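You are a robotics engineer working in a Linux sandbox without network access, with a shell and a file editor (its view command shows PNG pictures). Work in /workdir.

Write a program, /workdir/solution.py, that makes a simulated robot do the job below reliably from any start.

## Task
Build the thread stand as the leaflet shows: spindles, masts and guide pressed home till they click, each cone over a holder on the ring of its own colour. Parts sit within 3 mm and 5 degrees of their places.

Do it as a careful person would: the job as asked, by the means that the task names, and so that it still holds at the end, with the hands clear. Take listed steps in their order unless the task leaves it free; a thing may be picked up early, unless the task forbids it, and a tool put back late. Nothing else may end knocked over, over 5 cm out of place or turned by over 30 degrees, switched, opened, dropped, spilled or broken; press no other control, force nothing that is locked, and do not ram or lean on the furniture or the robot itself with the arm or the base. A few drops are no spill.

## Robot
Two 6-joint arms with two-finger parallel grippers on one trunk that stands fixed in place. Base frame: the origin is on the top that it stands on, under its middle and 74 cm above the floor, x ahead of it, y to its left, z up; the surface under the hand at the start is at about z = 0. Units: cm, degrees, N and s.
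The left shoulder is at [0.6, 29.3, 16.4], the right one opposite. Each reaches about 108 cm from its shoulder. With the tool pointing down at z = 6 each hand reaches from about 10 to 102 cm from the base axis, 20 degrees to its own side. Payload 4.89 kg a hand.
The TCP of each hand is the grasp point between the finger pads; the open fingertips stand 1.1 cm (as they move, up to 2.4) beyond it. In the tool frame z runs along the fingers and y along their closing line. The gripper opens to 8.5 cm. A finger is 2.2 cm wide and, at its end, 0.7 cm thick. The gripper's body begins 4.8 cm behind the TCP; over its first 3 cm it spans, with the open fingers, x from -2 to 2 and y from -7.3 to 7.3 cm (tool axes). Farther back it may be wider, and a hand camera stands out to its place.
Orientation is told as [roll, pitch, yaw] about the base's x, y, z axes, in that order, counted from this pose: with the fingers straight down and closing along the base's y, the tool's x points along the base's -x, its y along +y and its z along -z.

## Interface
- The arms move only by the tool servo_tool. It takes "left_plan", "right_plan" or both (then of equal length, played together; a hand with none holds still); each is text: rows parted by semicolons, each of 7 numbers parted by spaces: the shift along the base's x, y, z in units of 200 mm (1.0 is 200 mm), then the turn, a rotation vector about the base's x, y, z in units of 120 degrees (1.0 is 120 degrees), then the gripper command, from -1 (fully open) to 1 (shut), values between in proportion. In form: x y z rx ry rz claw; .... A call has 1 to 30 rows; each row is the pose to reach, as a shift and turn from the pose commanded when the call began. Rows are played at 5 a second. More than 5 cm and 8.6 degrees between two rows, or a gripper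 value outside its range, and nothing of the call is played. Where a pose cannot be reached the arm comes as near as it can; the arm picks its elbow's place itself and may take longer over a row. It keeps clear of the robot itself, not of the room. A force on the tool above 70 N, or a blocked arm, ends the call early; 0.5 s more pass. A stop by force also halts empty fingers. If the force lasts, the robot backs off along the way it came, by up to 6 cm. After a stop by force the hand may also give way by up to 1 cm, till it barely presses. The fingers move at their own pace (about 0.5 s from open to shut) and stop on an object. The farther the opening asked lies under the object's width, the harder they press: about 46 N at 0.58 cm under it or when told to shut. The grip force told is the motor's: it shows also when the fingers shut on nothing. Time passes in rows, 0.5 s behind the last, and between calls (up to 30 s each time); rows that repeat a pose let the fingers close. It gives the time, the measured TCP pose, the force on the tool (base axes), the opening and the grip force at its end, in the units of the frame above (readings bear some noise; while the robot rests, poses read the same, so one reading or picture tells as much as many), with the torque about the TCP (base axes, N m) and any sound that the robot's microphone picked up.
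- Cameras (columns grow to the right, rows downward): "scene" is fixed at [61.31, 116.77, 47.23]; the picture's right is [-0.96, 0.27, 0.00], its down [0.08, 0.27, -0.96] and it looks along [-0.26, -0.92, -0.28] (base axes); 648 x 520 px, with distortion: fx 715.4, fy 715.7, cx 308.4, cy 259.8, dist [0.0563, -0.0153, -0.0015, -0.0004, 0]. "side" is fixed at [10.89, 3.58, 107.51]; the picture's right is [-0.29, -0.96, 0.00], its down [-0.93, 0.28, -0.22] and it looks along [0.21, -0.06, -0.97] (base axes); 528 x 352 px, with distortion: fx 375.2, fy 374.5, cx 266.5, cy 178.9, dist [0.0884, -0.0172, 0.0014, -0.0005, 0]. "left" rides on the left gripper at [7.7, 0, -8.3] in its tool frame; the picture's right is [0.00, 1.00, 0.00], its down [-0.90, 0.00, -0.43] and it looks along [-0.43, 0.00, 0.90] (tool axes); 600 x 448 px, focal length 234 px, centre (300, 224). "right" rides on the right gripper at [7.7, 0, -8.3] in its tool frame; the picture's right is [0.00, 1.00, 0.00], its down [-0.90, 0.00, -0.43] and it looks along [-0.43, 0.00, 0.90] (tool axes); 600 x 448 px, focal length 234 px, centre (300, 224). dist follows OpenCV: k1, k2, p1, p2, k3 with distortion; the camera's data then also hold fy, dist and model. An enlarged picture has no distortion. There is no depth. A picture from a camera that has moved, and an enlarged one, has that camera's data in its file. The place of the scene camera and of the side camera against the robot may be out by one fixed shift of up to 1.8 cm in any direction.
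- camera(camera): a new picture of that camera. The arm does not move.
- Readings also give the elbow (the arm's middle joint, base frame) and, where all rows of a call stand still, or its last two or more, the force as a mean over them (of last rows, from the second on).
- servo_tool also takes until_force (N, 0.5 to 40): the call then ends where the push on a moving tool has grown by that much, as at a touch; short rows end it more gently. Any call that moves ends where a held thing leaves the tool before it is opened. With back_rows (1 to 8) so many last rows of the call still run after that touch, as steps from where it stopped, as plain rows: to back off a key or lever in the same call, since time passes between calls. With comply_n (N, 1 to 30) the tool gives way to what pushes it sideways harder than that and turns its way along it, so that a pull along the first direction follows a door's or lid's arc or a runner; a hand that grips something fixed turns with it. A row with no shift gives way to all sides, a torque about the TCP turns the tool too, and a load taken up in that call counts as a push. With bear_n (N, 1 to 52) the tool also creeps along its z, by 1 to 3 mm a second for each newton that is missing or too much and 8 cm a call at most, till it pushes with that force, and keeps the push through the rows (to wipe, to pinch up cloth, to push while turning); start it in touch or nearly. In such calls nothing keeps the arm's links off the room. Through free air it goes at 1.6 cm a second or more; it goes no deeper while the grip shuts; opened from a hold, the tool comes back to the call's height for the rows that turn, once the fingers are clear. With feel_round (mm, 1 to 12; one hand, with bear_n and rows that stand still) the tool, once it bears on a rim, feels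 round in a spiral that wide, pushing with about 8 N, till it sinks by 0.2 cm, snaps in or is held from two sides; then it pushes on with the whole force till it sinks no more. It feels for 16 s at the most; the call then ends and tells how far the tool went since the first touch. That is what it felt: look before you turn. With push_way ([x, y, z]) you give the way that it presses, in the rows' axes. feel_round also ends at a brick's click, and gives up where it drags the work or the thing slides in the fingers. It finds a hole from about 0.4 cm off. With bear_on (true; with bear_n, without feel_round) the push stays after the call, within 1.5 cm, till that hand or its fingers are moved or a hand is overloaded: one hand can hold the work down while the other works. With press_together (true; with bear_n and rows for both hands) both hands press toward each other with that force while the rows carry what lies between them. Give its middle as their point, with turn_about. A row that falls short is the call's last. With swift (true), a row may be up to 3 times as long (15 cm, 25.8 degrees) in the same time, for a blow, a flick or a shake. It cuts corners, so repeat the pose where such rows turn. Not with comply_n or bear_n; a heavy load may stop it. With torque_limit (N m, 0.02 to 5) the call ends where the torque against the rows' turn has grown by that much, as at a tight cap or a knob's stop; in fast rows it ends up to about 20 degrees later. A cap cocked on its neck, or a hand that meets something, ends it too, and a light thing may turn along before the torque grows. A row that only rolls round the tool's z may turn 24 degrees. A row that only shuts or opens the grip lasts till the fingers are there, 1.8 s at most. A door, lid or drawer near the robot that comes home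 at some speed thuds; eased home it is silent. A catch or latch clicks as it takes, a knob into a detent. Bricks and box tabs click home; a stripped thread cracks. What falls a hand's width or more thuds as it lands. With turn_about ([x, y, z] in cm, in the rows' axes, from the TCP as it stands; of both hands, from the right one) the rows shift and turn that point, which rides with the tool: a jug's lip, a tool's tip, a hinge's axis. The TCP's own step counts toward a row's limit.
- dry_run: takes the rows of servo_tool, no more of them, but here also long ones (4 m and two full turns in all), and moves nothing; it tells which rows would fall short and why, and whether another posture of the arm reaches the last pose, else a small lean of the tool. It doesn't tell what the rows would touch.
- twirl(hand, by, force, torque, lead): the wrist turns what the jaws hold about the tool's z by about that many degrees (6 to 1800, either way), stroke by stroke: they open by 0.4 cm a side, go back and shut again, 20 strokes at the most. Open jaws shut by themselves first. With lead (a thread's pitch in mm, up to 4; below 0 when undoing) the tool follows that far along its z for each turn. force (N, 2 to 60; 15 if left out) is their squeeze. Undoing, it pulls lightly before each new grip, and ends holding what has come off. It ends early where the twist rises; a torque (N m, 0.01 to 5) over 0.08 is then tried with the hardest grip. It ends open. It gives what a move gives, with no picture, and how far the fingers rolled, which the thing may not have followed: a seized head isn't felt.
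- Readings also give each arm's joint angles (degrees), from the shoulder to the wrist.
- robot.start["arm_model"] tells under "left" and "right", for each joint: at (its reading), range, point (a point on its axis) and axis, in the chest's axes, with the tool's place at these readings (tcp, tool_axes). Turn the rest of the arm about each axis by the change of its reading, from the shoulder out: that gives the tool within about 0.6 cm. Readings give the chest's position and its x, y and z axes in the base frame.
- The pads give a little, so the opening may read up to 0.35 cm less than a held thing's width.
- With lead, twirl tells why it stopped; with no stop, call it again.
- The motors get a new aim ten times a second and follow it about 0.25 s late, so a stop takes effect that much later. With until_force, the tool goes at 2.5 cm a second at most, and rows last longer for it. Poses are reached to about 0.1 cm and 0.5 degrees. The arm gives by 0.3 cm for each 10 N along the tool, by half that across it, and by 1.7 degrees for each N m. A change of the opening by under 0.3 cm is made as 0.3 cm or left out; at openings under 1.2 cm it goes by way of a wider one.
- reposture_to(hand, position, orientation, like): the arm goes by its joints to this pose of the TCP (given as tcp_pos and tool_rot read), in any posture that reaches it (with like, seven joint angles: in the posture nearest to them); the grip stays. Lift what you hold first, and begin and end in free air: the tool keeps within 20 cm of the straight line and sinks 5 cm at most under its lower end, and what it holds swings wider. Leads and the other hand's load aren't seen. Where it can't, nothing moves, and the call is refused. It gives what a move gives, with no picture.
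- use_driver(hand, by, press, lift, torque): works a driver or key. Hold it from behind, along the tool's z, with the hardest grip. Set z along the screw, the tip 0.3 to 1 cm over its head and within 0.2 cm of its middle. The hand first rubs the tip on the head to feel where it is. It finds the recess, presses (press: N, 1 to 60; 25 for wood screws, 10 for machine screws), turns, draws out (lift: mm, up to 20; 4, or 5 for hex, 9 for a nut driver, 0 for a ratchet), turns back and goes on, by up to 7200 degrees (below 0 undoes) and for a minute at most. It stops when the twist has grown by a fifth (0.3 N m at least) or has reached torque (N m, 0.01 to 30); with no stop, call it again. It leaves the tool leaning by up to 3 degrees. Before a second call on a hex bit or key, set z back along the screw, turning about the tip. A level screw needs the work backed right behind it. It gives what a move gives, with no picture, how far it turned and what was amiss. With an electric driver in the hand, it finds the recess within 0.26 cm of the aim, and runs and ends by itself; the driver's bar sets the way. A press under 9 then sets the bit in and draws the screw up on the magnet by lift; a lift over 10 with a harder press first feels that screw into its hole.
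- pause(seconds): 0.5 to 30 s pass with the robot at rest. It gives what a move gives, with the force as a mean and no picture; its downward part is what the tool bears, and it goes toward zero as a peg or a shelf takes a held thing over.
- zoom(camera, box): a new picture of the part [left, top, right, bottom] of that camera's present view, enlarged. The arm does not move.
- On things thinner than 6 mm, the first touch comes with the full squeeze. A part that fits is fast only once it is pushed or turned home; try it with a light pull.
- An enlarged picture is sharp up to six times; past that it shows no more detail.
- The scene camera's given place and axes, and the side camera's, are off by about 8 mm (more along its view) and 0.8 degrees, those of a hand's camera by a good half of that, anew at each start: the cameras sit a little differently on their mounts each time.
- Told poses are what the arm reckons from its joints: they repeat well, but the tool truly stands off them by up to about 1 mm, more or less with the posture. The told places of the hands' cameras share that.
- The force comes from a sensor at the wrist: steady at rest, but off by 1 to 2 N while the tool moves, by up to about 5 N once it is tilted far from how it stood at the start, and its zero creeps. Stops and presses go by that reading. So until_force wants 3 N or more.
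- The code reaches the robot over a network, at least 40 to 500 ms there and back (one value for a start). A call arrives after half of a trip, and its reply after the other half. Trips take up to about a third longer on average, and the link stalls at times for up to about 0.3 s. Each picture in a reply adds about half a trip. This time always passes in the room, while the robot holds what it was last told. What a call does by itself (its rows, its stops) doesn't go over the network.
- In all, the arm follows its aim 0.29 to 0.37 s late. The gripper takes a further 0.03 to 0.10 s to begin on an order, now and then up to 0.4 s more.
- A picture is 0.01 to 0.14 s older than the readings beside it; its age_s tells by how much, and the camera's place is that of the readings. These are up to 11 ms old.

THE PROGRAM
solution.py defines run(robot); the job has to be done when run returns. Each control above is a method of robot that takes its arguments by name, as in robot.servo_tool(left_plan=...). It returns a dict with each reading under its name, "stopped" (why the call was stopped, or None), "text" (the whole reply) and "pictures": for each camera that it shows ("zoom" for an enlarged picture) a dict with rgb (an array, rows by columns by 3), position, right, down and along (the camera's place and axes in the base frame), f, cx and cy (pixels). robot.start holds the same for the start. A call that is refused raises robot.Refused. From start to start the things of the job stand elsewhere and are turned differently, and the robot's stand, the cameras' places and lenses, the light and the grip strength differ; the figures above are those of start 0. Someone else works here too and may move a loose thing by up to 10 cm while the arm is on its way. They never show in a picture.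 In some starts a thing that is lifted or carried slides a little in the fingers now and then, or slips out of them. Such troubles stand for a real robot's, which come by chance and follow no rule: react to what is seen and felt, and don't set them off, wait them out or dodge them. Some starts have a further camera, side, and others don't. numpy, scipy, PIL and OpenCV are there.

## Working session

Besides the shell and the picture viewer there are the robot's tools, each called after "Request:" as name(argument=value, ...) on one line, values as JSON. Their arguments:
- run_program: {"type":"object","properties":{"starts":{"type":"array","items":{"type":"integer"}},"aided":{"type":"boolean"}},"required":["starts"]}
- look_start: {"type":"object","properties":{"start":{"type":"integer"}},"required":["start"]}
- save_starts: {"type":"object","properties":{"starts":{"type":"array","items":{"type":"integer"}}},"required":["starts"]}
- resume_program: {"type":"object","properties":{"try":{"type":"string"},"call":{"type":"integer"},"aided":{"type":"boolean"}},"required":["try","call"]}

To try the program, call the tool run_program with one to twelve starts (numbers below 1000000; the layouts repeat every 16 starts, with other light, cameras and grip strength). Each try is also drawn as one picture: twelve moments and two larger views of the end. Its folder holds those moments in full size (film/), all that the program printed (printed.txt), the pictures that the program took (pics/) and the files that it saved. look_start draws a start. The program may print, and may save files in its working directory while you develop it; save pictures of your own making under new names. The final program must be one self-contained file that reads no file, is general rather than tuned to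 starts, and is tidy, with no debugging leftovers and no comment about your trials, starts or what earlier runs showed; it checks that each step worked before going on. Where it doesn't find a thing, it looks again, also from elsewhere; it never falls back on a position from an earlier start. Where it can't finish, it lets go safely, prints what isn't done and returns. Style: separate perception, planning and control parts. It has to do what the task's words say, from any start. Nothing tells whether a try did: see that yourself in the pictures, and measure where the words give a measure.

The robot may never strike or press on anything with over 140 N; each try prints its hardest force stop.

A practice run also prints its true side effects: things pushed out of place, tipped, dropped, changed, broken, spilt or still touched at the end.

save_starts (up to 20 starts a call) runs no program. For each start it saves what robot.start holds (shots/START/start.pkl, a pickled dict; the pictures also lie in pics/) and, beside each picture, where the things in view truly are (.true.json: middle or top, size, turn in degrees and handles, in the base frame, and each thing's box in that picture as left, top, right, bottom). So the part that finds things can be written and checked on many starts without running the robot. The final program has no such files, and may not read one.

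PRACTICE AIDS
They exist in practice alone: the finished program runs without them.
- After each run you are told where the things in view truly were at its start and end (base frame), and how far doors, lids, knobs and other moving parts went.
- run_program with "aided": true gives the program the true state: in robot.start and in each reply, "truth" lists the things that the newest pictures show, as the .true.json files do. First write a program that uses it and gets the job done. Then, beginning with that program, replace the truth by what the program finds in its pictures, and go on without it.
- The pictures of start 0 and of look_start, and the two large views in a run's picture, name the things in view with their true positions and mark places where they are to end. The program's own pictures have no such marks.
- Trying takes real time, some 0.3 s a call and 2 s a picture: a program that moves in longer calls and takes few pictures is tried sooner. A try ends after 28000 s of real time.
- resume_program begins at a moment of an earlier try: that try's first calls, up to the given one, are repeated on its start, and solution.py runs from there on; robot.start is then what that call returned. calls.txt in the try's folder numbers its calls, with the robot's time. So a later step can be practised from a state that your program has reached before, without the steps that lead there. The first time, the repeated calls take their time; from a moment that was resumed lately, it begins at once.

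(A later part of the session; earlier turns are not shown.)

```bash
cd /workdir && ls -la . src dev runs && cat src/a_head.py src/b_models.py
```

```text
.:
total 40
drwxr-xr-x  8 agent agent 4096 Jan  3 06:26 .
drwxr-xr-x 22 root  root  4096 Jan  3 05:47 ..
drwxr-xr-x  2 agent agent 4096 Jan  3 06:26 dev
drwxr-xr-x  2 agent agent 4096 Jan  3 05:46 pics
drwxr-xr-x  6 agent agent 4096 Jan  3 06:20 runs
drwxr-xr-x 22 agent agent 4096 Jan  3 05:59 shots
-rw-r--r--  1 agent agent 5707 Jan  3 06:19 solution.py
drwxr-xr-x  2 agent agent 4096 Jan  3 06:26 src
drwxr-xr-x  3 agent agent 4096 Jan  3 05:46 start0

dev:
total 19740
drwxr-xr-x 2 agent agent    4096 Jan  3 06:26 .
drwxr-xr-x 8 agent agent    4096 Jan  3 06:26 ..
-rw-r--r-- 1 agent agent 2436241 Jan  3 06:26 a.png
-rw-r--r-- 1 agent agent 4342101 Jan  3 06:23 b.png
-rw-r--r-- 1 agent agent 3022929 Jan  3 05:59 c.png
-rw-r--r-- 1 agent agent    5334 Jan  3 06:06 eng0.py
-rw-r--r-- 1 agent agent 1971180 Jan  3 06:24 g1.png
-rw-r--r-- 1 agent agent  997471 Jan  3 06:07 g2.png
-rw-r--r-- 1 agent agent 1066511 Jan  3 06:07 g3.png
-rw-r--r-- 1 agent agent 2175470 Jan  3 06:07 g4.png
-rw-r--r-- 1 agent agent 2152341 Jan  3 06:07 g5.png
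-rw-r--r-- 1 agent agent 1981947 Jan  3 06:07 g_base.png
-rw-r--r-- 1 agent agent    1274 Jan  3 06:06 geo.py
-rw-r--r-- 1 agent agent    2658 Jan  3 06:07 geo2.py
-rw-r--r-- 1 agent agent    2013 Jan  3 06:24 geo3.py
-rw-r--r-- 1 agent agent    1754 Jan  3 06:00 lib0.py
-rw-r--r-- 1 agent agent     601 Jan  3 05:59 mont.py
-rw-r--r-- 1 agent agent     293 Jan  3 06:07 mt0.pkl
-rw-r--r-- 1 agent agent    1510 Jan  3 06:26 t1.py

runs:
total 24
drwxr-xr-x 6 agent agent 4096 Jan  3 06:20 .
drwxr-xr-x 8 agent agent 4096 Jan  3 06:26 ..
drwxr-xr-x 4 agent agent 4096 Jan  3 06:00 002_start0
drwxr-xr-x 4 agent agent 4096 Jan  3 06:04 003_start0
drwxr-xr-x 4 agent agent 4096 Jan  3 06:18 004_start12
drwxr-xr-x 4 agent agent 4096 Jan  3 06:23 005_start14

src:
total 44
drwxr-xr-x 2 agent agent  4096 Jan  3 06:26 .
drwxr-xr-x 8 agent agent  4096 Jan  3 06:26 ..
-rw-r--r-- 1 agent agent  2622 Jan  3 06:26 a_head.py
-rw-r--r-- 1 agent agent 12573 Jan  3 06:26 b_models.py
-rw-r--r-- 1 agent agent 14245 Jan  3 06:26 c_perception.py
"""Builds the thread stand in the leaflet's order.

Spindles, cone holders, thick mast, cones, thin mast, guide. Each part is found
with the hand cameras by fitting an edge model, taken by the arm that reaches it
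best, measured again in the fingers, set on its seat and checked there.

Lengths are in cm, angles in degrees, forces in N. A pose is a 4 x 4 matrix. A
part's own frame has its origin under its foot and z along its axis. A set of
balls is an array with rows (x, y, z, radius).
"""
from dataclasses import dataclass
from itertools import product

import cv2
import numpy as np
from numpy.linalg import inv, norm
from scipy.spatial.distance import cdist
from scipy.spatial.transform import Rotation


# =============================================================================
# Geometry
# =============================================================================

AHEAD, LEFT, UP = np.eye(3)
TOOL_DOWN = np.diag([-1.0, 1.0, -1.0])
NO_BALLS = np.zeros((0, 4))


def unit(vectors):
    return vectors / np.maximum(norm(vectors, axis=-1, keepdims=True), 1e-9)


def turn(axis, degrees=1.0):
    """Rotation matrix for the rotation vector axis * degrees."""
    return cv2.Rodrigues(np.radians(degrees) * np.asarray(axis, float))[0]


def turn_vector(axes):
    return Rotation.from_matrix(axes).as_rotvec(degrees=True)


def angle_between(a, b):
    return np.degrees(np.arccos(np.clip(a @ b, -1.0, 1.0)))


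def make_pose(position=(0, 0, 0), axes=np.eye(3)):
    pose = np.eye(4)
    pose[:3, :3], pose[:3, 3] = axes, position
    return pose


def place(pose, points):
    return np.asarray(points) @ pose[:3, :3].T + pose[:3, 3]


def place_balls(pose, balls):
    return np.column_stack([place(pose, balls[:, :3]), balls[:, 3]])


def shifted(pose, shift):
    return make_pose(pose[:3, 3] + shift, pose[:3, :3])


def twisted(pose, twist, pivot):
    """The pose turned about a point by twist[3:] and shifted by twist[:3]."""
    axes = turn(twist[3:])
    return make_pose(pivot + twist[:3] - axes @ pivot, axes) @ pose


def twist_between(start, end, pivot):
    change = end @ inv(start)
    return np.concatenate([place(change, pivot) - pivot, turn_vector(change[:3, :3])])


def ball_chain(start, end, radius, count):
    points = start + np.outer(np.arange(count) / (count - 1), np.subtract(end, start))
    return np.column_stack([points, np.full(count, radius)])


def gap(balls, others):
    """Least free space between two sets of balls."""
    if not len(balls) or not len(others):
        return np.inf
    return (cdist(balls[:, :3], others[:, :3]) - balls[:, 3:] - others[:, 3]).min()


# =============================================================================
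# What the things look like
# =============================================================================

HIDDEN, OUTLINE, CREASE = range(3)   # a rim shows never, in the outline, or whenever in view
COLOUR_HUES = {"red": (335, 374), "yellow": (30, 62), "green": (75, 165), "blue": (205, 255)}


def circle(radius, z, centre=(0, 0), count=40):
    angles = np.arange(count) * 2 * np.pi / count
    return np.column_stack([centre[0] + radius * np.cos(angles),
                            centre[1] + radius * np.sin(angles), np.full(count, z)])


def square(half, z, rounding):
    corner = circle(rounding, z, (half - rounding, half - rounding), 12)[:4]
    return np.vstack([corner @ turn(UP, 90 * k).T for k in range(4)])


class Shape:
    """Edge model of a rigid thing, made of convex solids and of lines on upward faces.

    An edge sample holds a point, its tangent and the normals of the two faces that
    meet there. Its shade is 1 if the inner side is the darker one, 0 if either may be.
    """

    def __init__(self):
        self.samples = np.zeros((0, 4, 3))
        self.crease = np.zeros(0, bool)
        self.shade = np.zeros(0)
        self.solids = []
        self.corners = np.zeros((0, 3))

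    def _add(self, samples, crease, shade):
        self.samples = np.concatenate([self.samples, samples])
        self.crease = np.concatenate([self.crease, np.broadcast_to(crease, len(samples))])
        self.shade = np.concatenate([self.shade, np.broadcast_to(shade, len(samples))])

    def _add_rim(self, loop, walls, cap, crease, shade, spacing):
        sides = np.roll(loop, -1, axis=0) - loop
        ends = np.cumsum(norm(sides, axis=1))
        along = np.arange(spacing / 2, ends[-1], spacing)
        index = np.searchsorted(ends, along)
        tangents = unit(sides[index])
        points = loop[index] + sides[index] - tangents * (ends[index] - along)[:, None]
        caps = np.broadcast_to(cap, points.shape)
        self._add(np.stack([points, tangents, walls[index], caps], axis=1), crease, shade)

    def solid(self, low, high, rims=(OUTLINE, OUTLINE), shade=0, spacing=0.25):
        """Adds the convex solid between two loops."""
        walls = unit(np.cross(np.roll(low, -1, axis=0) - low, high - low))
        axis = unit(high.mean(axis=0) - low.mean(axis=0))
        for loop, cap, rim in ((low, -axis, rims[0]), (high, axis, rims[1])):
            if rim != HIDDEN:
                self._add_rim(loop, walls, cap, rim == CREASE, shade, spacing)
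        count = round(norm(high[0] - low[0]) / spacing)
        for k in range(count):
            points = low + (high - low) * (k + 0.5) / count
            self._add(np.stack([points, unit(high - low), walls, np.roll(walls, 1, axis=0)], axis=1),
                      False, shade)
        self.solids.append((np.vstack([walls, axis, -axis]),
                            np.append((walls * low).sum(axis=1), [axis @ high[0], -axis @ low[0]])))
        self.corners = np.vstack([self.corners, low, high])
        return self

    def line(self, loop, shade=1, spacing=0.25):
        """Adds a closed line on an upward face: a printed ring or the mouth of a hole."""
        self._add_rim(loop, np.broadcast_to(UP, loop.shape), UP, True, shade, spacing)
        return self

    def join(self, other, pose):
        """Adds another shape that stands at this pose."""
        samples = other.samples @ pose[:3, :3].T
        samples[:, 0] += pose[:3, 3]
        self._add(samples, other.crease, other.shade)
        for normals, offsets in other.solids:
            normals = normals @ pose[:3, :3].T
            self.solids.append((normals, offsets + normals @ pose[:3, 3]))
        self.corners = np.vstack([self.corners, place(pose, other.corners)])
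        return self

    def edges(self, eye):
        """Points, tangents, outward directions and shades of the edges that an eye sees."""
        facing = np.einsum("nfk,nk->nf", self.samples[:, 2:], eye - self.samples[:, 0]) > 0
        index = np.flatnonzero(np.where(self.crease, facing.any(axis=1), facing[:, 0] != facing[:, 1]))
        for normals, offsets in self.solids:
            start = self.samples[index, 0] + 0.01 * self.samples[index, 2:].sum(axis=1)
            slope = (eye - start) @ normals.T + 1e-12
            crossing = (offsets - start @ normals.T) / slope
            enters = np.where(slope < 0, crossing, 0).max(axis=1, initial=0)
            leaves = np.where(slope > 0, crossing, 1).min(axis=1, initial=1)
            index = index[enters >= leaves]
        points, tangents, walls, caps = self.samples[index].transpose(1, 0, 2)
        outward = np.where(facing[index].all(axis=1)[:, None], caps, walls + caps)
        flat = (walls == caps).all(axis=1)
        outward[flat] = np.cross(tangents[flat], caps[flat])
        return points, tangents, outward, self.shade[index]


RING_CENTRES = np.array([[4.8, 4.8, 0], [-4.8, 4.8, 0], [-4.8, -4.8, 0], [4.8, -4.8, 0]])
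PLATE_TOP = 1.4


def base_shape():
    shape = Shape()
    for centre in RING_CENTRES:
        shape.line(circle(3.19, PLATE_TOP, centre), spacing=0.35)
        shape.solid(circle(1.0, PLATE_TOP, centre, 20), circle(1.0, 2.5, centre, 20), spacing=0.5)
    shape.solid(square(1.32, PLATE_TOP, 0.3), square(1.32, 3.5, 0.3), (HIDDEN, HIDDEN), spacing=9)
    shape.line(square(0.93, 3.6, 0.02), spacing=0.5)
    shape.corners = np.vstack([shape.corners, square(8.6, 0, 2.0)])
    return shape


def spindle_shape():
    return (Shape()
            .solid(circle(0.3, 0), circle(0.4, 0.12), spacing=0.08)
            .solid(circle(0.4, 0.12), circle(0.4, 6.6), (HIDDEN, HIDDEN))
            .solid(circle(0.402, 6.6), circle(0.402, 7.0), (CREASE, CREASE), 1, 0.07)
            .solid(circle(0.4, 7.0), circle(0.4, 8.05), (HIDDEN, HIDDEN), spacing=0.15)
            .solid(circle(0.4, 8.05), circle(0.31, 8.2), spacing=0.08))


def holder_shape():
    return (Shape().solid(circle(1.8, 0), circle(1.3, 3.6), shade=1, spacing=0.15)
            .line(circle(0.46, 3.6), shade=0, spacing=0.08))


def thick_mast_shape():
    return (Shape()
            .solid(square(0.7, 0, 0.05), square(0.8, 0.12, 0.1), spacing=0.1)
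            .solid(square(0.8, 0.12, 0.1), square(0.8, 10.0, 0.1), (HIDDEN, HIDDEN), spacing=0.3)
            .solid(square(1.1, 10.0, 0.2), square(1.1, 12.4, 0.2), shade=1, spacing=0.12)
            .line(square(0.76, 12.4, 0.02), shade=0, spacing=0.2))


def thin_mast_shape():
    return (Shape()
            .solid(square(0.5, 0, 0.05), square(0.6, 0.12, 0.1), spacing=0.1)
            .solid(square(0.6, 0.12, 0.1), square(0.6, 9.8, 0.1), (HIDDEN, HIDDEN), spacing=0.3)
            .solid(square(0.8, 9.8, 0.2), square(0.8, 10.4, 0.2), (CREASE, CREASE), spacing=0.1)
            .solid(square(0.4, 10.4, 0.08), square(0.4, 11.6, 0.08), (HIDDEN, HIDDEN), spacing=0.15)
            .solid(square(0.4, 11.6, 0.08), square(0.3, 11.8, 0.05), spacing=0.12))


def cone_shape():
    return (Shape()
            .solid(circle(2.8, 0), circle(2.8, 0.25))
            .solid(circle(2.7, 0.65), circle(1.9, 8.86))
            .solid(circle(1.9, 8.86), circle(1.3, 9.0), (HIDDEN, HIDDEN), spacing=9)
            .solid(circle(1.25, 9.0), circle(1.07, 10.2), (CREASE, OUTLINE), spacing=0.15)
            .line(circle(0.83, 10.2), spacing=0.15))


def guide_shape():
    shape = (Shape()
             .solid(square(1.2, 0, 0.3), square(1.2, 2.92, 0.3), spacing=0.15)
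             .solid(square(1.2, 2.92, 0.3), square(1.02, 3.14, 0.2), (HIDDEN, OUTLINE), spacing=0.15))
    for centre in RING_CENTRES:
        shape.solid(circle(0.58, 1.02, centre, 16), circle(0.58, 1.24, centre, 16), (HIDDEN, CREASE),
                    spacing=0.15)
        shape.line(circle(0.245, 1.24, centre, 16), shade=0, spacing=0.2)
        spoke = make_pose(1.12 * UP, np.column_stack([np.cross(UP, unit(centre)), UP, unit(centre)]))
        shape.solid(place(spoke, circle(0.13, 1.7, count=12)), place(spoke, circle(0.13, 6.2, count=12)),
                    (HIDDEN, HIDDEN), spacing=0.6)
    return shape


def axis_balls(*heights_and_radii):
    return np.array([(0, 0, z, radius) for z, radius in heights_and_radii], float)


def stances(tilts, spins=(0,)):
    """Orientations with each (tilt, number of directions) and each spin about the own axis."""
    return [turn(UP, 360 * k / count) @ turn(LEFT, tilt) @ turn(UP, spin)
            for tilt, count in tilts for k in range(count) for spin in spins]


@dataclass(frozen=True, eq=False)
class Cue:
    """A spot by which a thing catches the eye, and how the thing may lie if it is there."""
    height: float        # of the spot, on the thing's axis
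    tone: tuple          # weights on log red, green and blue that make the spot bright
    radius: float
    surround: float
    stances: list
    slack: float = 0.8   # how far off the spot's middle may be seen


@dataclass(frozen=True, eq=False)
class Kind:
    name: str
    shape: Shape
    balls: np.ndarray
    cues: tuple
    is_round: bool = False
    grip: float = 0.0    # height on its axis down to which the fingertips reach
    width: float = 0.0   # between the pads
    gape: float = 0.0    # opening with which the fingers pass it
    mouth: float = 0.0   # height of its foot when it first can meet its seat
    home: float = 0.0    # height of its foot when it sits
    clicks: bool = False

    @property
    def length(self):
        return self.shape.corners[:, 2].max()

    @property
    def middle(self):
        return self.length / 2 * UP


DARK, WHITE, WOODEN = (-0.33, -0.33, -0.33), (-0.3, 0, 1.2), (1, 0, -1)
LEANING = [(0, 1), (6, 6), (12, 12), (18, 18)]

BASE = Kind("base", base_shape(),
            np.array([(x, y, 0, 2.8) for x, y in product((-6.3, -3.2, 0, 3.2, 6.3), repeat=2)]
                     + [(0, 0, 2.4, 1.9)]),
            (Cue(PLATE_TOP, None, 0, 0, stances([(0, 1)], range(0, 90, 3)), slack=5.0),))
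SPINDLE = Kind("spindle", spindle_shape(), ball_chain(0.4 * UP, 7.8 * UP, 0.55, 9),
               (Cue(0.8, WOODEN, 0.8, 2.2, stances([(0, 1), (4, 8), (8, 14), (12, 20), (16, 26)])),
                Cue(6.8, DARK, 0.2, 0.8, stances([(90, 90), (80, 72), (100, 72)]))),
               True, grip=4.8, width=0.8, gape=3.2, mouth=2.6, home=1.4, clicks=True)
HOLDER = Kind("cone holder", holder_shape(), axis_balls((1.0, 2.0), (2.6, 1.6)),
              (Cue(1.8, DARK, 1.1, 3.0, stances([(0, 1), (10, 6), (20, 12), (98, 36), (180, 1), (165, 8)])),),
              True, grip=1.3, width=3.2, gape=5.6, mouth=9.6, home=2.6)
THICK_MAST = Kind("thick mast", thick_mast_shape(),
                  np.vstack([ball_chain(0.9 * UP, 9 * UP, 1.15, 7), axis_balls((11.2, 1.7))]),
                  (Cue(11.2, DARK, 0.9, 2.8, stances([(0, 1), (5, 8), (10, 14)], range(0, 90, 15))
                       + stances([(88, 120), (78, 72), (98, 72)])),),
                  grip=9.1, width=2.2, gape=4.6, mouth=3.6, home=1.4, clicks=True)
CONE = Kind("cone", cone_shape(), axis_balls((1.3, 3.0), (3.5, 2.6), (5.7, 2.4), (7.8, 2.2), (9.2, 1.4)),
            (Cue(4.4, None, 0, 0, stances(LEANING + [(95, 60), (84, 40), (106, 40)]), slack=1.8),),
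            True, grip=5.3, width=4.4, gape=7.4, mouth=9.6, home=1.4)
THIN_MAST = Kind("thin mast", thin_mast_shape(),
                 np.vstack([ball_chain(0.7 * UP, 11.1 * UP, 0.9, 10), axis_balls((10.1, 1.15))]),
                 (Cue(10.4, WHITE, 0.6, 2.2, stances([(0, 1), (5, 8), (10, 14)], range(0, 90, 15))
                      + stances([(89, 120), (79, 72), (99, 72)])),),
                 grip=7.8, width=1.6, gape=4.0, mouth=13.8, home=11.4, clicks=True)
GUIDE = Kind("guide", guide_shape(),
             np.vstack([axis_balls((1.6, 1.9))] + [ball_chain(0.4 * centre + 1.1 * UP, centre + 1.1 * UP, 0.65, 4)
                                                   for centre in RING_CENTRES]),
             (Cue(2.8, WHITE, 0.8, 2.6, stances([(0, 1), (14, 8)], range(0, 90, 4))),),
             grip=1.4, width=2.4, gape=4.6, mouth=23.2, home=21.8, clicks=True)

LEAFLET_ORDER = (SPINDLE, HOLDER, THICK_MAST, CONE, THIN_MAST, GUIDE)
ON_RINGS = (SPINDLE, HOLDER, CONE)


@dataclass(eq=False)
class Part:
    """A thing and where it is."""
    kind: Kind
    pose: np.ndarray
    colour: str = None

    @property
    def middle(self):
        return place(self.pose, self.kind.middle)

    @property
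    def balls(self):
        return place_balls(self.pose, self.kind.balls)

    @property
    def corners(self):
        return place(self.pose, self.kind.shape.corners)
```

```bash
cd /workdir && cat src/c_perception.py && cat dev/t1.py && cat dev/mont.py dev/lib0.py
```

```text
# =============================================================================
# Perception
# =============================================================================

ARM_SCATTER = np.array([0.02, 0.02, 0.02, 0.06, 0.06, 0.06])   # of a told camera pose
MOUNT_SCATTER = np.array([0.5, 0.5, 0.7, 0.5, 0.5, 0.5])       # of a camera on its mount
RESTING = np.array([1.0, 1.0, 0.4, 8.0, 8.0, 8.0])             # doubt about a loose part
FLAT = np.array([1.0, 1.0, 0.05, 0.1, 0.1, 5.0])               # doubt about the base
MAP_STEP = 0.2
MAP_POINTS = np.stack(np.meshgrid(np.arange(-8, 66, MAP_STEP), np.arange(-72, 66, MAP_STEP), [2.0],
                                  indexing="ij"), axis=-1)[:, :, 0]


class View:
    """A picture of a hand camera, with the camera's pose corrected for its mount."""

    def __init__(self, picture, mount, blockers=NO_BALLS):
        self.rgb = np.ascontiguousarray(picture["rgb"], np.uint8)
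        self.size = np.array(self.rgb.shape[1::-1])
        axes = np.column_stack([picture["right"], picture["down"], picture["along"]])
        self.told = make_pose(picture["position"], Rotation.from_matrix(axes).as_matrix())
        self.pose = self.told @ mount
        self.focal = picture["f"]
        self.centre = np.array([picture["cx"], picture["cy"]]) - 0.5
        self.blockers = blockers
        self._gradients = {}

    @property
    def eye(self):
        return self.pose[:3, 3]

    def depth(self, points):
        return np.maximum((points - self.eye) @ self.pose[:3, 2], 1e-3)

    def project(self, points):
        across = (points - self.eye) @ self.pose[:3, :2]
        return self.centre + self.focal * across / self.depth(points)[..., None]

    def frames(self, points):
        pixels = self.project(points)
        return ((pixels > 2) & (pixels < self.size - 3)).all(axis=-1)

    def sees(self, points):
        """Which points lie in the picture and behind none of the blocking balls."""
        rays = points - self.eye
        balls = self.blockers[:, :3] - self.eye
        along = unit(rays) @ balls.T
        nearest = np.clip(along, 3.0, norm(rays, axis=1)[:, None])
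        miss = (balls ** 2).sum(axis=1) - 2 * nearest * along + nearest ** 2
        return self.frames(points) & (miss > self.blockers[:, 3] ** 2).all(axis=1)

    def at_height(self, point, z):
        """The point at height z that lies on the same line of sight."""
        return self.eye + (point - self.eye) * (z - self.eye[2]) / (point[2] - self.eye[2])

    def gradients(self, step):
        """Colour gradients along columns and rows at this pixel step, and their noise."""
        if step not in self._gradients:
            image = cv2.GaussianBlur(16 * np.sqrt(self.rgb + np.float32(4)), (0, 0), 0.5 + 0.5 * step)
            du, dv = (cv2.Sobel(image, -1, k, 1 - k, scale=step / 8) for k in (1, 0))
            self._gradients[step] = du, dv, np.median(norm(du[::5, ::5], axis=2))
        return self._gradients[step]

    def outline(self, shape, pose):
        """A shape's visible edges: points, pixels, outward normals in the picture, shades."""
        points, tangents, outward, shade = shape.edges(place(inv(pose), self.eye))
        pixels = self.project(place(pose, points))
        normals = unit(self.project(place(pose, points + 0.01 * tangents)) - pixels)[:, ::-1] * (1, -1)
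        outward = self.project(place(pose, points + 0.01 * outward)) - pixels
        normals[(normals * outward).sum(axis=1) < 0] *= -1
        return place(pose, points), pixels, normals, shade


def sample(image, pixels):
    return cv2.remap(image, pixels.astype(np.float32), None, cv2.INTER_LINEAR,
                     borderMode=cv2.BORDER_REPLICATE)


def nearest_edges(view, pixels, normals, shade, step):
    """Offset (in steps) along each normal to the most likely edge, and that edge's weight."""
    offsets = np.arange(-7, 8)
    *gradients, noise = view.gradients(step)
    du, dv = (sample(g, pixels[:, None] + step * offsets[:, None] * normals[:, None]) for g in gradients)
    nu, nv = normals.T[:, :, None, None]
    across = du * nu + dv * nv
    strength = norm(across, axis=2)
    floor = max(2.5 * noise, 0.5)
    usable = ((strength > floor) & (strength > 1.7 * norm(du * nv - dv * nu, axis=2))
              & (across.sum(axis=2) * shade[:, None] >= 0))
    before, here, after = strength[:, :-2], strength[:, 1:-1], strength[:, 2:]
    weights = (usable[:, 1:-1] & (here >= before) & (here > after)) * here / (here + 3 * floor)
    best = np.arange(len(pixels)), (weights * np.exp(-0.5 * (offsets[1:-1] / 4) ** 2)).argmax(axis=1)
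    bend = np.minimum(before[best] - 2 * here[best] + after[best], -1e-6)
    peak = np.clip(0.5 * (before[best] - after[best]) / bend, -0.5, 0.5)
    return offsets[1:-1][best[1]] + peak, weights[best]


def evidence(shape, pose, view, pivot, reach):
    """What one view says about a twist of the pose: normal equations and edge support.

    Edges are sought up to `reach` from where the pose puts them. The support is the
    share of the shape's edges that the picture shows in their place.
    """
    points, pixels, normals, shade = view.outline(shape, pose)
    seen = view.sees(points)
    if seen.sum() < 12:
        return np.zeros((6, 6)), np.zeros(6), 0.0
    points, pixels, normals, shade = points[seen], pixels[seen], normals[seen], shade[seen]
    scale = view.focal / np.median(view.depth(points))
    step = 2 ** int(np.clip(round(np.log2(reach * scale / 6)), 0, 3))
    offsets, weights = nearest_edges(view, pixels, normals, shade, step)
    sideways = np.column_stack([view.focal * normals, -((pixels - view.centre) * normals).sum(axis=1)])
    by_shift = sideways @ view.pose[:3, :3].T / (step * view.depth(points)[:, None])
    jacobian = np.hstack([by_shift, np.radians(np.cross(points - pivot, by_shift))])
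    tolerance = max(1.2, 0.02 * scale / step)
    support = ((weights > 0) & (abs(offsets) < tolerance)).sum() / max(seen.sum(), 0.5 * len(seen))
    spread = max(tolerance, np.median(abs(offsets[weights > 0]))) if weights.any() else tolerance
    weights = 0.3 * weights / (spread ** 2 + offsets ** 2)
    matrix, vector = (jacobian.T * weights) @ jacobian, (jacobian.T * weights) @ offsets
    soften = inv(np.eye(6) + matrix * ARM_SCATTER ** 2)
    return soften @ matrix, soften @ vector, support


def fit(shape, views, guess, doubt, reach=0.5, frame=None, start=None):
    """Pose of a shape that best explains the views, and its support in the last one.

    `doubt` tells how far the guess may be off along and about the axes of `frame`
    (by default the base axes, at the shape's middle).
    """
    if frame is None:
        frame = make_pose(place(guess, shape.corners.mean(axis=0)))
    pivot, axes = frame[:3, 3], np.kron(np.eye(2), frame[:3, :3])
    prior = axes @ np.diag(1 / np.square(doubt)) @ axes.T
    pose, support = guess if start is None else start, 0.0
    for share in (1, 1, 1, 0.5, 0.5, 0.25, 0.25, 0.1, 0.1, 0.1):
        matrix, vector = prior, -prior @ twist_between(guess, pose, pivot)
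        for view in views:
            more_matrix, more_vector, support = evidence(shape, pose, view, pivot, max(share * reach, 0.1))
            matrix, vector = matrix + more_matrix, vector + more_vector
        pose = twisted(pose, np.linalg.solve(matrix, vector), pivot)
    return pose, support


def edge_directions(view, shrink):
    """Per pixel of the shrunk picture: edge direction (as a double angle) and brightness slope."""
    image = cv2.resize(16 * np.sqrt(view.rgb + np.float32(4)), None, fx=shrink, fy=shrink,
                       interpolation=cv2.INTER_AREA)
    du, dv = (cv2.Sobel(image, -1, k, 1 - k, scale=1 / 8) for k in (1, 0))
    terms = np.dstack([(du * du - dv * dv).sum(axis=2), (2 * du * dv).sum(axis=2),
                       du.sum(axis=2) / 3 ** 0.5, dv.sum(axis=2) / 3 ** 0.5])
    energy = cv2.GaussianBlur((du * du + dv * dv).sum(axis=2), (0, 0), 1.2) + 12
    return cv2.GaussianBlur(terms, (0, 0), 0.8) / energy[..., None] ** np.float32([1, 1, 0.5, 0.5])


def match(shape, view, poses, slack, grain=0.12):
    """Slides each pose across the picture by up to `slack`; gives (score, pose), best first."""
    scale = view.focal / view.depth(place(poses[0], shape.corners.mean(axis=0)))
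    shrink = min(1.0, 1 / (max(grain, slack / 20) * scale))
    span = int(np.ceil(slack * scale * shrink))
    directions = np.pad(edge_directions(view, shrink), ((span + 1,) * 2, (span + 1,) * 2, (0, 0)))
    windows = np.lib.stride_tricks.sliding_window_view(directions, (2 * span + 1,) * 2, axis=(0, 1))
    results = []
    for pose in poses:
        points, pixels, normals, shade = view.outline(shape, pose)
        inside = view.frames(points)
        if inside.sum() < 12:
            continue
        (nu, nv), shade = normals[inside].T, 0.6 * shade[inside]
        wanted = np.column_stack([(1 - shade) * (nu * nu - nv * nv), (1 - shade) * 2 * nu * nv,
                                  shade * nu, shade * nv]).astype(np.float32)
        columns, rows = ((pixels[inside] + 0.5) * shrink).astype(int).T
        scores = np.tensordot(wanted, windows[rows + 1, columns + 1], 2) / len(points)
        row, column = np.unravel_index(scores.argmax(), scores.shape)
        shift = view.pose[:3, :2] @ (column - span, row - span) * view.depth(points).mean()
        results.append((scores.max(), shifted(pose, shift / (shrink * view.focal))))
    return sorted(results, key=lambda result: -result[0])


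def resting_poses(kind, cue, view, spot):
    """Poses in which a thing rests on the bench with its cue in line with this spot."""
    poses = []
    for axes in cue.stances:
        anchor = cue.height * axes[:, 2]
        floor = 0.0 if kind is BASE else 0.5
        height = floor + anchor[2] - (kind.shape.corners @ axes[2]).min()
        poses.append(make_pose(view.at_height(spot, height) - anchor, axes))
    return poses


def recognise(kind, cue, view, spot):
    """The best fit of this kind of thing to a spot in the view: pose and support."""
    best = None, 0.0
    for _, pose in match(kind.shape, view, resting_poses(kind, cue, view, spot), cue.slack)[:3]:
        middle = place(pose, kind.middle)
        rise = (0.0 if kind is BASE else 0.5) - place(pose, kind.shape.corners)[:, 2].min()
        pose = shifted(pose, view.at_height(middle, middle[2] + rise) - middle)
        result = fit(kind.shape, [view], pose, RESTING, reach=0.3)
        if result[1] > best[1]:
            best = result
    return best


def has_colour(rgb, colour):
    """Mask of the pixels that have the colour of that thread."""
    hue, saturation, value = cv2.split(cv2.cvtColor(rgb.astype(np.float32), cv2.COLOR_RGB2HSV))
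    low, high = COLOUR_HUES[colour]
    least = {"red": 0.5, "yellow": 0.7, "green": 0.25, "blue": 0.35}[colour]
    return ((hue - low) % 360 < high - low) & (saturation > least) & (value > 20)


def peaks(view, strength, least, apart):
    """Bench points in plain view at which a map has a peak, the strongest first."""
    size = 2 * round(apart / MAP_STEP) + 1
    is_peak = (strength >= cv2.dilate(strength, np.ones((size, size)))) & (strength > least)
    points = MAP_POINTS[is_peak][np.argsort(-strength[is_peak])]
    return points[view.sees(points)]


def blurred(image, sigma):
    return cv2.GaussianBlur(image.astype(np.float32), (0, 0), sigma / MAP_STEP)


def spots(view, kind, cue, colour=None):
    """Bench points in line with which the view may show such a thing."""
    inside = view.frames(MAP_POINTS)
    rgb = sample(view.rgb, np.clip(view.project(MAP_POINTS), -9, 9999))
    if kind is BASE:
        shares = [blurred(has_colour(rgb, name) & inside, 5.0) for name in COLOUR_HUES]
        return peaks(view, np.log(np.array(shares) + 0.002).mean(axis=0), -5.0, 6.0)
    if kind is CONE:
        return peaks(view, blurred(has_colour(rgb, colour) & inside, 2.2), 0.2, 3.0)
    tone = blurred(np.log(rgb + np.float32(12)) @ np.float32(cue.tone), 0.55 * cue.radius)
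    shifts = np.round(circle(cue.surround / MAP_STEP, 0, count=12)[:, :2]).astype(int)
    around = np.sort([np.roll(tone, shift, axis=(0, 1)) for shift in shifts], axis=0)
    return peaks(view, tone - around[7:11].mean(axis=0), 0.1, 0.7 * cue.surround)


def colour_at(view, points):
    """The thread colour that most of these points show, if any."""
    points = points[view.sees(points)]
    if not len(points):
        return None
    rgb = sample(view.rgb, view.project(points)[None])
    hue, saturation, _ = cv2.split(cv2.cvtColor(rgb.astype(np.float32), cv2.COLOR_RGB2HSV))
    shares = {name: (((hue - low) % 360 < high - low) & (saturation > 0.2)).mean()
              for name, (low, high) in COLOUR_HUES.items()}
    best = max(shares, key=shares.get)
    return best if shares[best] > 0.3 else None


def calibrate(views, base_pose):
    """The camera's offset on its mount and the base's pose, from views of the bare base."""
    prior = np.diag(1 / np.square(np.concatenate([FLAT, MOUNT_SCATTER])))
    sightings = [inv(view.pose) @ fit(BASE.shape, [view], base_pose, RESTING, reach=1.2)[0] for view in views]
    pivot = base_pose[:3, 3] * (1, 1, 0)
    flat = make_pose(pivot, turn(UP, np.degrees(np.arctan2(base_pose[1, 0], base_pose[0, 0]))))
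    weights = [evidence(BASE.shape, view.pose @ seen, view, pivot, 0.1) for view, seen in zip(views, sightings)]
    state = np.zeros(12)
    for _ in range(4):
        base_pose, mount = twisted(flat, state[:6], pivot), make_pose(state[6:9], turn(state[9:]))
        matrix, vector = prior, -prior @ state
        for view, seen, (weight, _, support) in zip(views, sightings, weights):
            if support > 0.5:
                axes = view.told[:3, :3]
                by_mount = np.kron(np.eye(2), axes)
                by_mount[:3, 3:] = np.radians(np.cross(axes.T, pivot - view.eye).T)
                jacobian = np.hstack([np.eye(6), -by_mount])
                misfit = twist_between(base_pose, view.told @ mount @ seen, pivot)
                matrix, vector = matrix + jacobian.T @ weight @ jacobian, vector + jacobian.T @ weight @ misfit
        state += np.linalg.solve(matrix, vector)
    return mount, base_pose, sum(support > 0.5 for _, _, support in weights)


import pickle,time,sys
exec(''.join(open('../src/'+f).read() for f in ('a_head.py','b_models.py','c_perception.py')))
from mont import mont
np.set_printoptions(suppress=True,linewidth=200,precision=2)
def draw(view,shape,pose,txt=''):
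    im=view.rgb[:,:,::-1].copy()
    if pose is not None:
        for u in view.outline(shape,pose)[1]: cv2.circle(im,(int(u[0]*8),int(u[1]*8)),8,(0,255,0),-1,cv2.LINE_AA,3)
    cv2.putText(im,txt,(5,25),0,.8,(0,255,255),2); return im
L=pickle.load(open('../runs/003_start0/log.pkl','rb'))
M={}
for side in('left','right'):
    v=[View(l['pic'],np.eye(4)) for l in L if l['tag']=='base_full' and l['side']==side][0]
    V=[View(l['pic'],np.eye(4)) for l in L if l['tag']=='base' and l['side']==side]
    t=time.time(); s=spots(v,BASE,BASE.cues[0]); print(s,time.time()-t)
    p,sup=recognise(BASE,BASE.cues[0],V[0],s[0]); print(p[:3,3],sup,time.time()-t)
    M[side],b,n=calibrate(V,p); print(M[side][:3,3],turn_vector(M[side][:3,:3]),b[:3,3],turn_vector(b[:3,:3]),n,time.time()-t)
ims=[]
for tag,K,P in (('cone',CONE,[35.7,21.4,.8]),('thick',THICK_MAST,[44,-29,.8]),('thin',THIN_MAST,[44,-40,.8]),('spindle',SPINDLE,[34.5,-24.6,.8]),('holder',HOLDER,[28.7,-33.5,.8])):
    for l in L:
        if l['tag']==tag:
            v=View(l['pic'],M[l['side']]); t=time.time()
            p,s=recognise(K,K.cues[0],v,np.array(P)+K.cues[0].height*UP+[.2,.3,0]); print(tag,p[:3,3]-P,p[:3,2],s,time.time()-t); ims.append(draw(v,K.shape,p,'%.2f'%s))
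cv2.imwrite('a.png',mont(ims,4,400))
import cv2, numpy as np, sys
def mont(ims, cols, w=None):
    ims=[cv2.imread(i) if isinstance(i,str) else i for i in ims]
    if w: ims=[cv2.resize(i,(w,int(i.shape[0]*w/i.shape[1])),interpolation=cv2.INTER_AREA) for i in ims]
    H=max(i.shape[0] for i in ims); W=max(i.shape[1] for i in ims)
    rows=(len(ims)+cols-1)//cols
    o=np.zeros((rows*H,cols*W,3),np.uint8)
    for k,i in enumerate(ims):
        r,c=divmod(k,cols); o[r*H:r*H+i.shape[0],c*W:c*W+i.shape[1]]=i
    return o
if __name__=='__main__':
    cv2.imwrite(sys.argv[1],mont(sys.argv[4:],int(sys.argv[2]),int(sys.argv[3]) or None))
import numpy as np, cv2, pickle
from scipy.spatial.transform import Rotation as Rot
DOWN=np.diag([-1.,1.,-1.])
def rpy2R(r): return Rot.from_euler('xyz',r,degrees=True).as_matrix()@DOWN
class Arm:
    def __init__(s,robot,side):
        s.r=robot; s.side=side; s.last=robot.start
        s.p=np.array(robot.start[side+'_tcp_pos'],float); s.R=rpy2R(robot.start[side+'_tool_rot']); s.g=-1.
    def read(s,k): return np.array(s.last[s.side+'_'+k],float)
    def move(s,p=None,R=None,g=None,step=4.,dstep=8.,hold=0,**kw):
        p=s.p if p is None else np.array(p,float); R=s.R if R is None else R
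        if g is not None: s.g=g
        while True:
            d=p-s.p; rv=Rot.from_matrix(R@s.R.T).as_rotvec(degrees=True)
            n=int(max(1,np.ceil(np.linalg.norm(d)/step),np.ceil(np.linalg.norm(rv)/dstep)))
            m=min(n,30-hold)
            rows=[list(d*k/n/20)+list(rv*k/n/120)+[s.g] for k in range(1,m+1)]
            rows+=[rows[-1]]*hold
            s.last=s.r.servo_tool(**{s.side+'_plan':';'.join(' '.join('%.5f'%v for v in r) for r in rows)},**kw)
            s.p=s.p+d*m/n; s.R=Rot.from_rotvec(rv*m/n,degrees=True).as_matrix()@s.R
            if s.last['stopped']:
                print('STOP',s.last['stopped']); s.p=s.read('tcp_pos'); s.R=rpy2R(s.read('tool_rot')); break
            if m==n: break
        return s.last
def proj(pic,P):
    d=np.array(P,float)-pic['position']
    z=d@pic['along']; return np.array([pic['cx']+pic['f']*(d@pic['right'])/z,pic['cy']+pic['f']*(d@pic['down'])/z]),z
def zoom_at(robot,cam,pic,P,size):
    u,z=proj(pic,P); h=size/2*pic['f']/z
    H,W=pic['rgb'].shape[:2]
    box=[max(0,u[0]-h),max(0,u[1]-h),min(W,u[0]+h),min(H,u[1]+h)]
    r=robot.zoom(camera=cam,box=[int(b) for b in box]); return r
```

```bash
cd /workdir && cat solution.py
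```

```text
import numpy as np, cv2, pickle
from scipy.spatial.transform import Rotation as Rot
DOWN=np.diag([-1.,1.,-1.])
def rpy2R(r): return Rot.from_euler('xyz',r,degrees=True).as_matrix()@DOWN
class Arm:
    def __init__(s,robot,side):
        s.r=robot; s.side=side; s.last=robot.start
        s.p=np.array(robot.start[side+'_tcp_pos'],float); s.R=rpy2R(robot.start[side+'_tool_rot']); s.g=-1.
    def read(s,k): return np.array(s.last[s.side+'_'+k],float)
    def move(s,p=None,R=None,g=None,step=4.,dstep=8.,hold=0,**kw):
        p=s.p if p is None else np.array(p,float); R=s.R if R is None else R
        if g is not None: s.g=g
        while True:
            d=p-s.p; rv=Rot.from_matrix(R@s.R.T).as_rotvec(degrees=True)
            n=int(max(1,np.ceil(np.linalg.norm(d)/step),np.ceil(np.linalg.norm(rv)/dstep)))
            m=min(n,30-hold)
            rows=[list(d*k/n/20)+list(rv*k/n/120)+[s.g] for k in range(1,m+1)]
            rows+=[rows[-1]]*hold
            s.last=s.r.servo_tool(**{s.side+'_plan':';'.join(' '.join('%.5f'%v for v in r) for r in rows)},**kw)
            s.p=s.p+d*m/n; s.R=Rot.from_rotvec(rv*m/n,degrees=True).as_matrix()@s.R
            if s.last['stopped']:
                print('STOP',s.last['stopped']); s.p=s.read('tcp_pos'); s.R=rpy2R(s.read('tool_rot')); break
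            if m==n: break
        return s.last
def proj(pic,P):
    d=np.array(P,float)-pic['position']
    z=d@pic['along']; return np.array([pic['cx']+pic['f']*(d@pic['right'])/z,pic['cy']+pic['f']*(d@pic['down'])/z]),z
def zoom_at(robot,cam,pic,P,size):
    u,z=proj(pic,P); h=size/2*pic['f']/z
    H,W=pic['rgb'].shape[:2]
    box=[max(0,u[0]-h),max(0,u[1]-h),min(W,u[0]+h),min(H,u[1]+h)]
    r=robot.zoom(camera=cam,box=[int(b) for b in box]); return r
import time
LOG=[]
def shot(robot,A,tag,items,full=True):
    pic=robot.camera(camera=A.side); tr=pic['truth']; pic=pic['pictures'][A.side]
    st={k:v for k,v in A.last.items() if k not in('pictures','text')}; st['truth']=tr
    LOG.append(dict(tag=tag+'_full',side=A.side,pic=pic,st=st))
    for t,P,s in items:
        try:
            z=zoom_at(robot,A.side,pic,P,s)['pictures']['zoom']
            LOG.append(dict(tag=t,side=A.side,pic=z,st=st))
        except Exception as e: print(t,e)
    return tr
def near(tr,name,P): return min((t for t in tr if t['name']==name),key=lambda t:np.linalg.norm(np.array(t['centre'])-P))
STD=None
def extra(r): return {k:v for k,v in r.items() if k not in STD and 'joints allow' not in k and 'mean' not in k}
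def st(A,tag): print('  ',tag,'cmd',A.p.round(2),'at',A.read('tcp_pos'),'F',A.read('force'),'op',A.read('opening'),A.read('finger_force'),extra(A.last))
def run(robot):
    global STD; STD=set(robot.start)
    try: job(robot)
    finally: pickle.dump(LOG,open('log.pkl','wb'))
def job(robot):
    L=Arm(robot,'left'); R=Arm(robot,'right'); T=robot.start['truth']
    L.move([45,40,35]); R.move([40,-30,28])
    B=near(T,'thread stand base',0); by=(B['yaw']+45)%90-45; bc=np.array(B['centre'])*[1,1,0]
    seats=[bc+4.8*2**.5*np.array([np.cos(a),np.sin(a),0]) for a in np.radians(by+45+90*np.arange(4))]
    def put(A,t,gz,y0,seat,y1,ztop,depth,press,zs,g0=0):
        name=t['name']; P=np.array(t['centre']); print(name,P,'->',seat)
        A.move([*A.p[:2],max(zs,A.p[2])]); A.move([*P[:2],zs],rpy2R([0,0,y0]),g=g0)
        t=near(shot(robot,A,name,[(name,P,14 if name!='cone holder' else 7)]),name,P); P=np.array(t['centre'])
        A.move([*P[:2],zs]); A.move([*P[:2],t['foot_top_z'][0]+gz],step=2); st(A,'down')
        A.move(g=1,hold=2); st(A,'shut')
        A.move([*P[:2],zs],step=2); st(A,'up')
        A.move([*seat[:2],zs],rpy2R([0,0,y1])); A.move([*seat[:2],ztop+gz+.6],step=2); st(A,'hover')
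        Q=A.p+[0,0,t['size'][2]/2-gz]
        print('   held',near(shot(robot,A,'held '+name,[('held '+name,Q,t['size'][2]+2 if name!='thread guide' else 14)]),name,Q))
        A.move(A.p-[0,0,.6+depth],step=.3,until_force=4); st(A,'touch')
        print('   truth',near(robot.camera(camera=A.side)['truth'],name,Q))
        if press:
            for k in range(20):
                A.move(A.p-[0,0,.2],hold=1); st(A,'press')
                if A.read('force')[2]>48 or 'heard' in A.last: break
            print('   truth',near(robot.camera(camera=A.side)['truth'],name,Q))
            A.move(A.read('tcp_pos')); st(A,'ease')
            A.move(A.p+[0,0,.1]); st(A,'pull')
            A.move(A.p-[0,0,.1])
        A.move(g=g0,hold=2); st(A,'open'); A.move([*A.p[:2],zs],step=2)
        print('   truth',near(shot(robot,A,'set '+name,[('set '+name,seat+[0,0,ztop],16)]),name,Q))
    def all_(n): return [t for t in T if t['name']==n]
    g=all_('thread guide')[0]; G=np.array(g['centre'])
    for z,yaw,back,pitch in ((15,0,0,0),(15,-70,3,0),(14,-120,10,-35)):
        d=np.array([np.cos(np.radians(yaw)),np.sin(np.radians(yaw)),0])
        L.move(np.r_[G[:2],z]-back*d,rpy2R([0,pitch,yaw])); shot(robot,L,'guide',[('guide',G,16),('hub',G,5)])
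    L.move([35,15,30],rpy2R([0,-60,-90])); R.move([35,-20,24],rpy2R([0,0,0]))
    for yaw,gg in ((0,-1),(90,-1),(90,0),(90,.8)):
        R.move(R=rpy2R([0,0,yaw]),g=gg,hold=2); L.last=R.last; shot(robot,L,'hand',[('hand',[35,-20,32],30)])
    L.move([35,20,40],rpy2R([0,-30,-130])); R.move([40,-40,35],rpy2R([0,0,0]),g=-1); shot(robot,L,'room',[])
    L.move([25,10,36],rpy2R([0,15,0])); shot(robot,L,'room',[])
    L.move([45,20,36],rpy2R([0,-20,-30])); shot(robot,L,'room',[])
    shot(robot,R,'room',[])
    L.move([36,44,38],rpy2R([0,0,0]))
    put(R,all_('thick mast')[0],11.4,0,bc,by,3.6,3.4,True,26)
    put(R,all_('thin mast')[0],8.2,0,bc,by,13.8,3,True,27)
    R.move([40,-40,35],rpy2R([0,0,0]))
    put(L,g,3.9,g['yaw'],bc,by,23.6,2.5,True,31)
```

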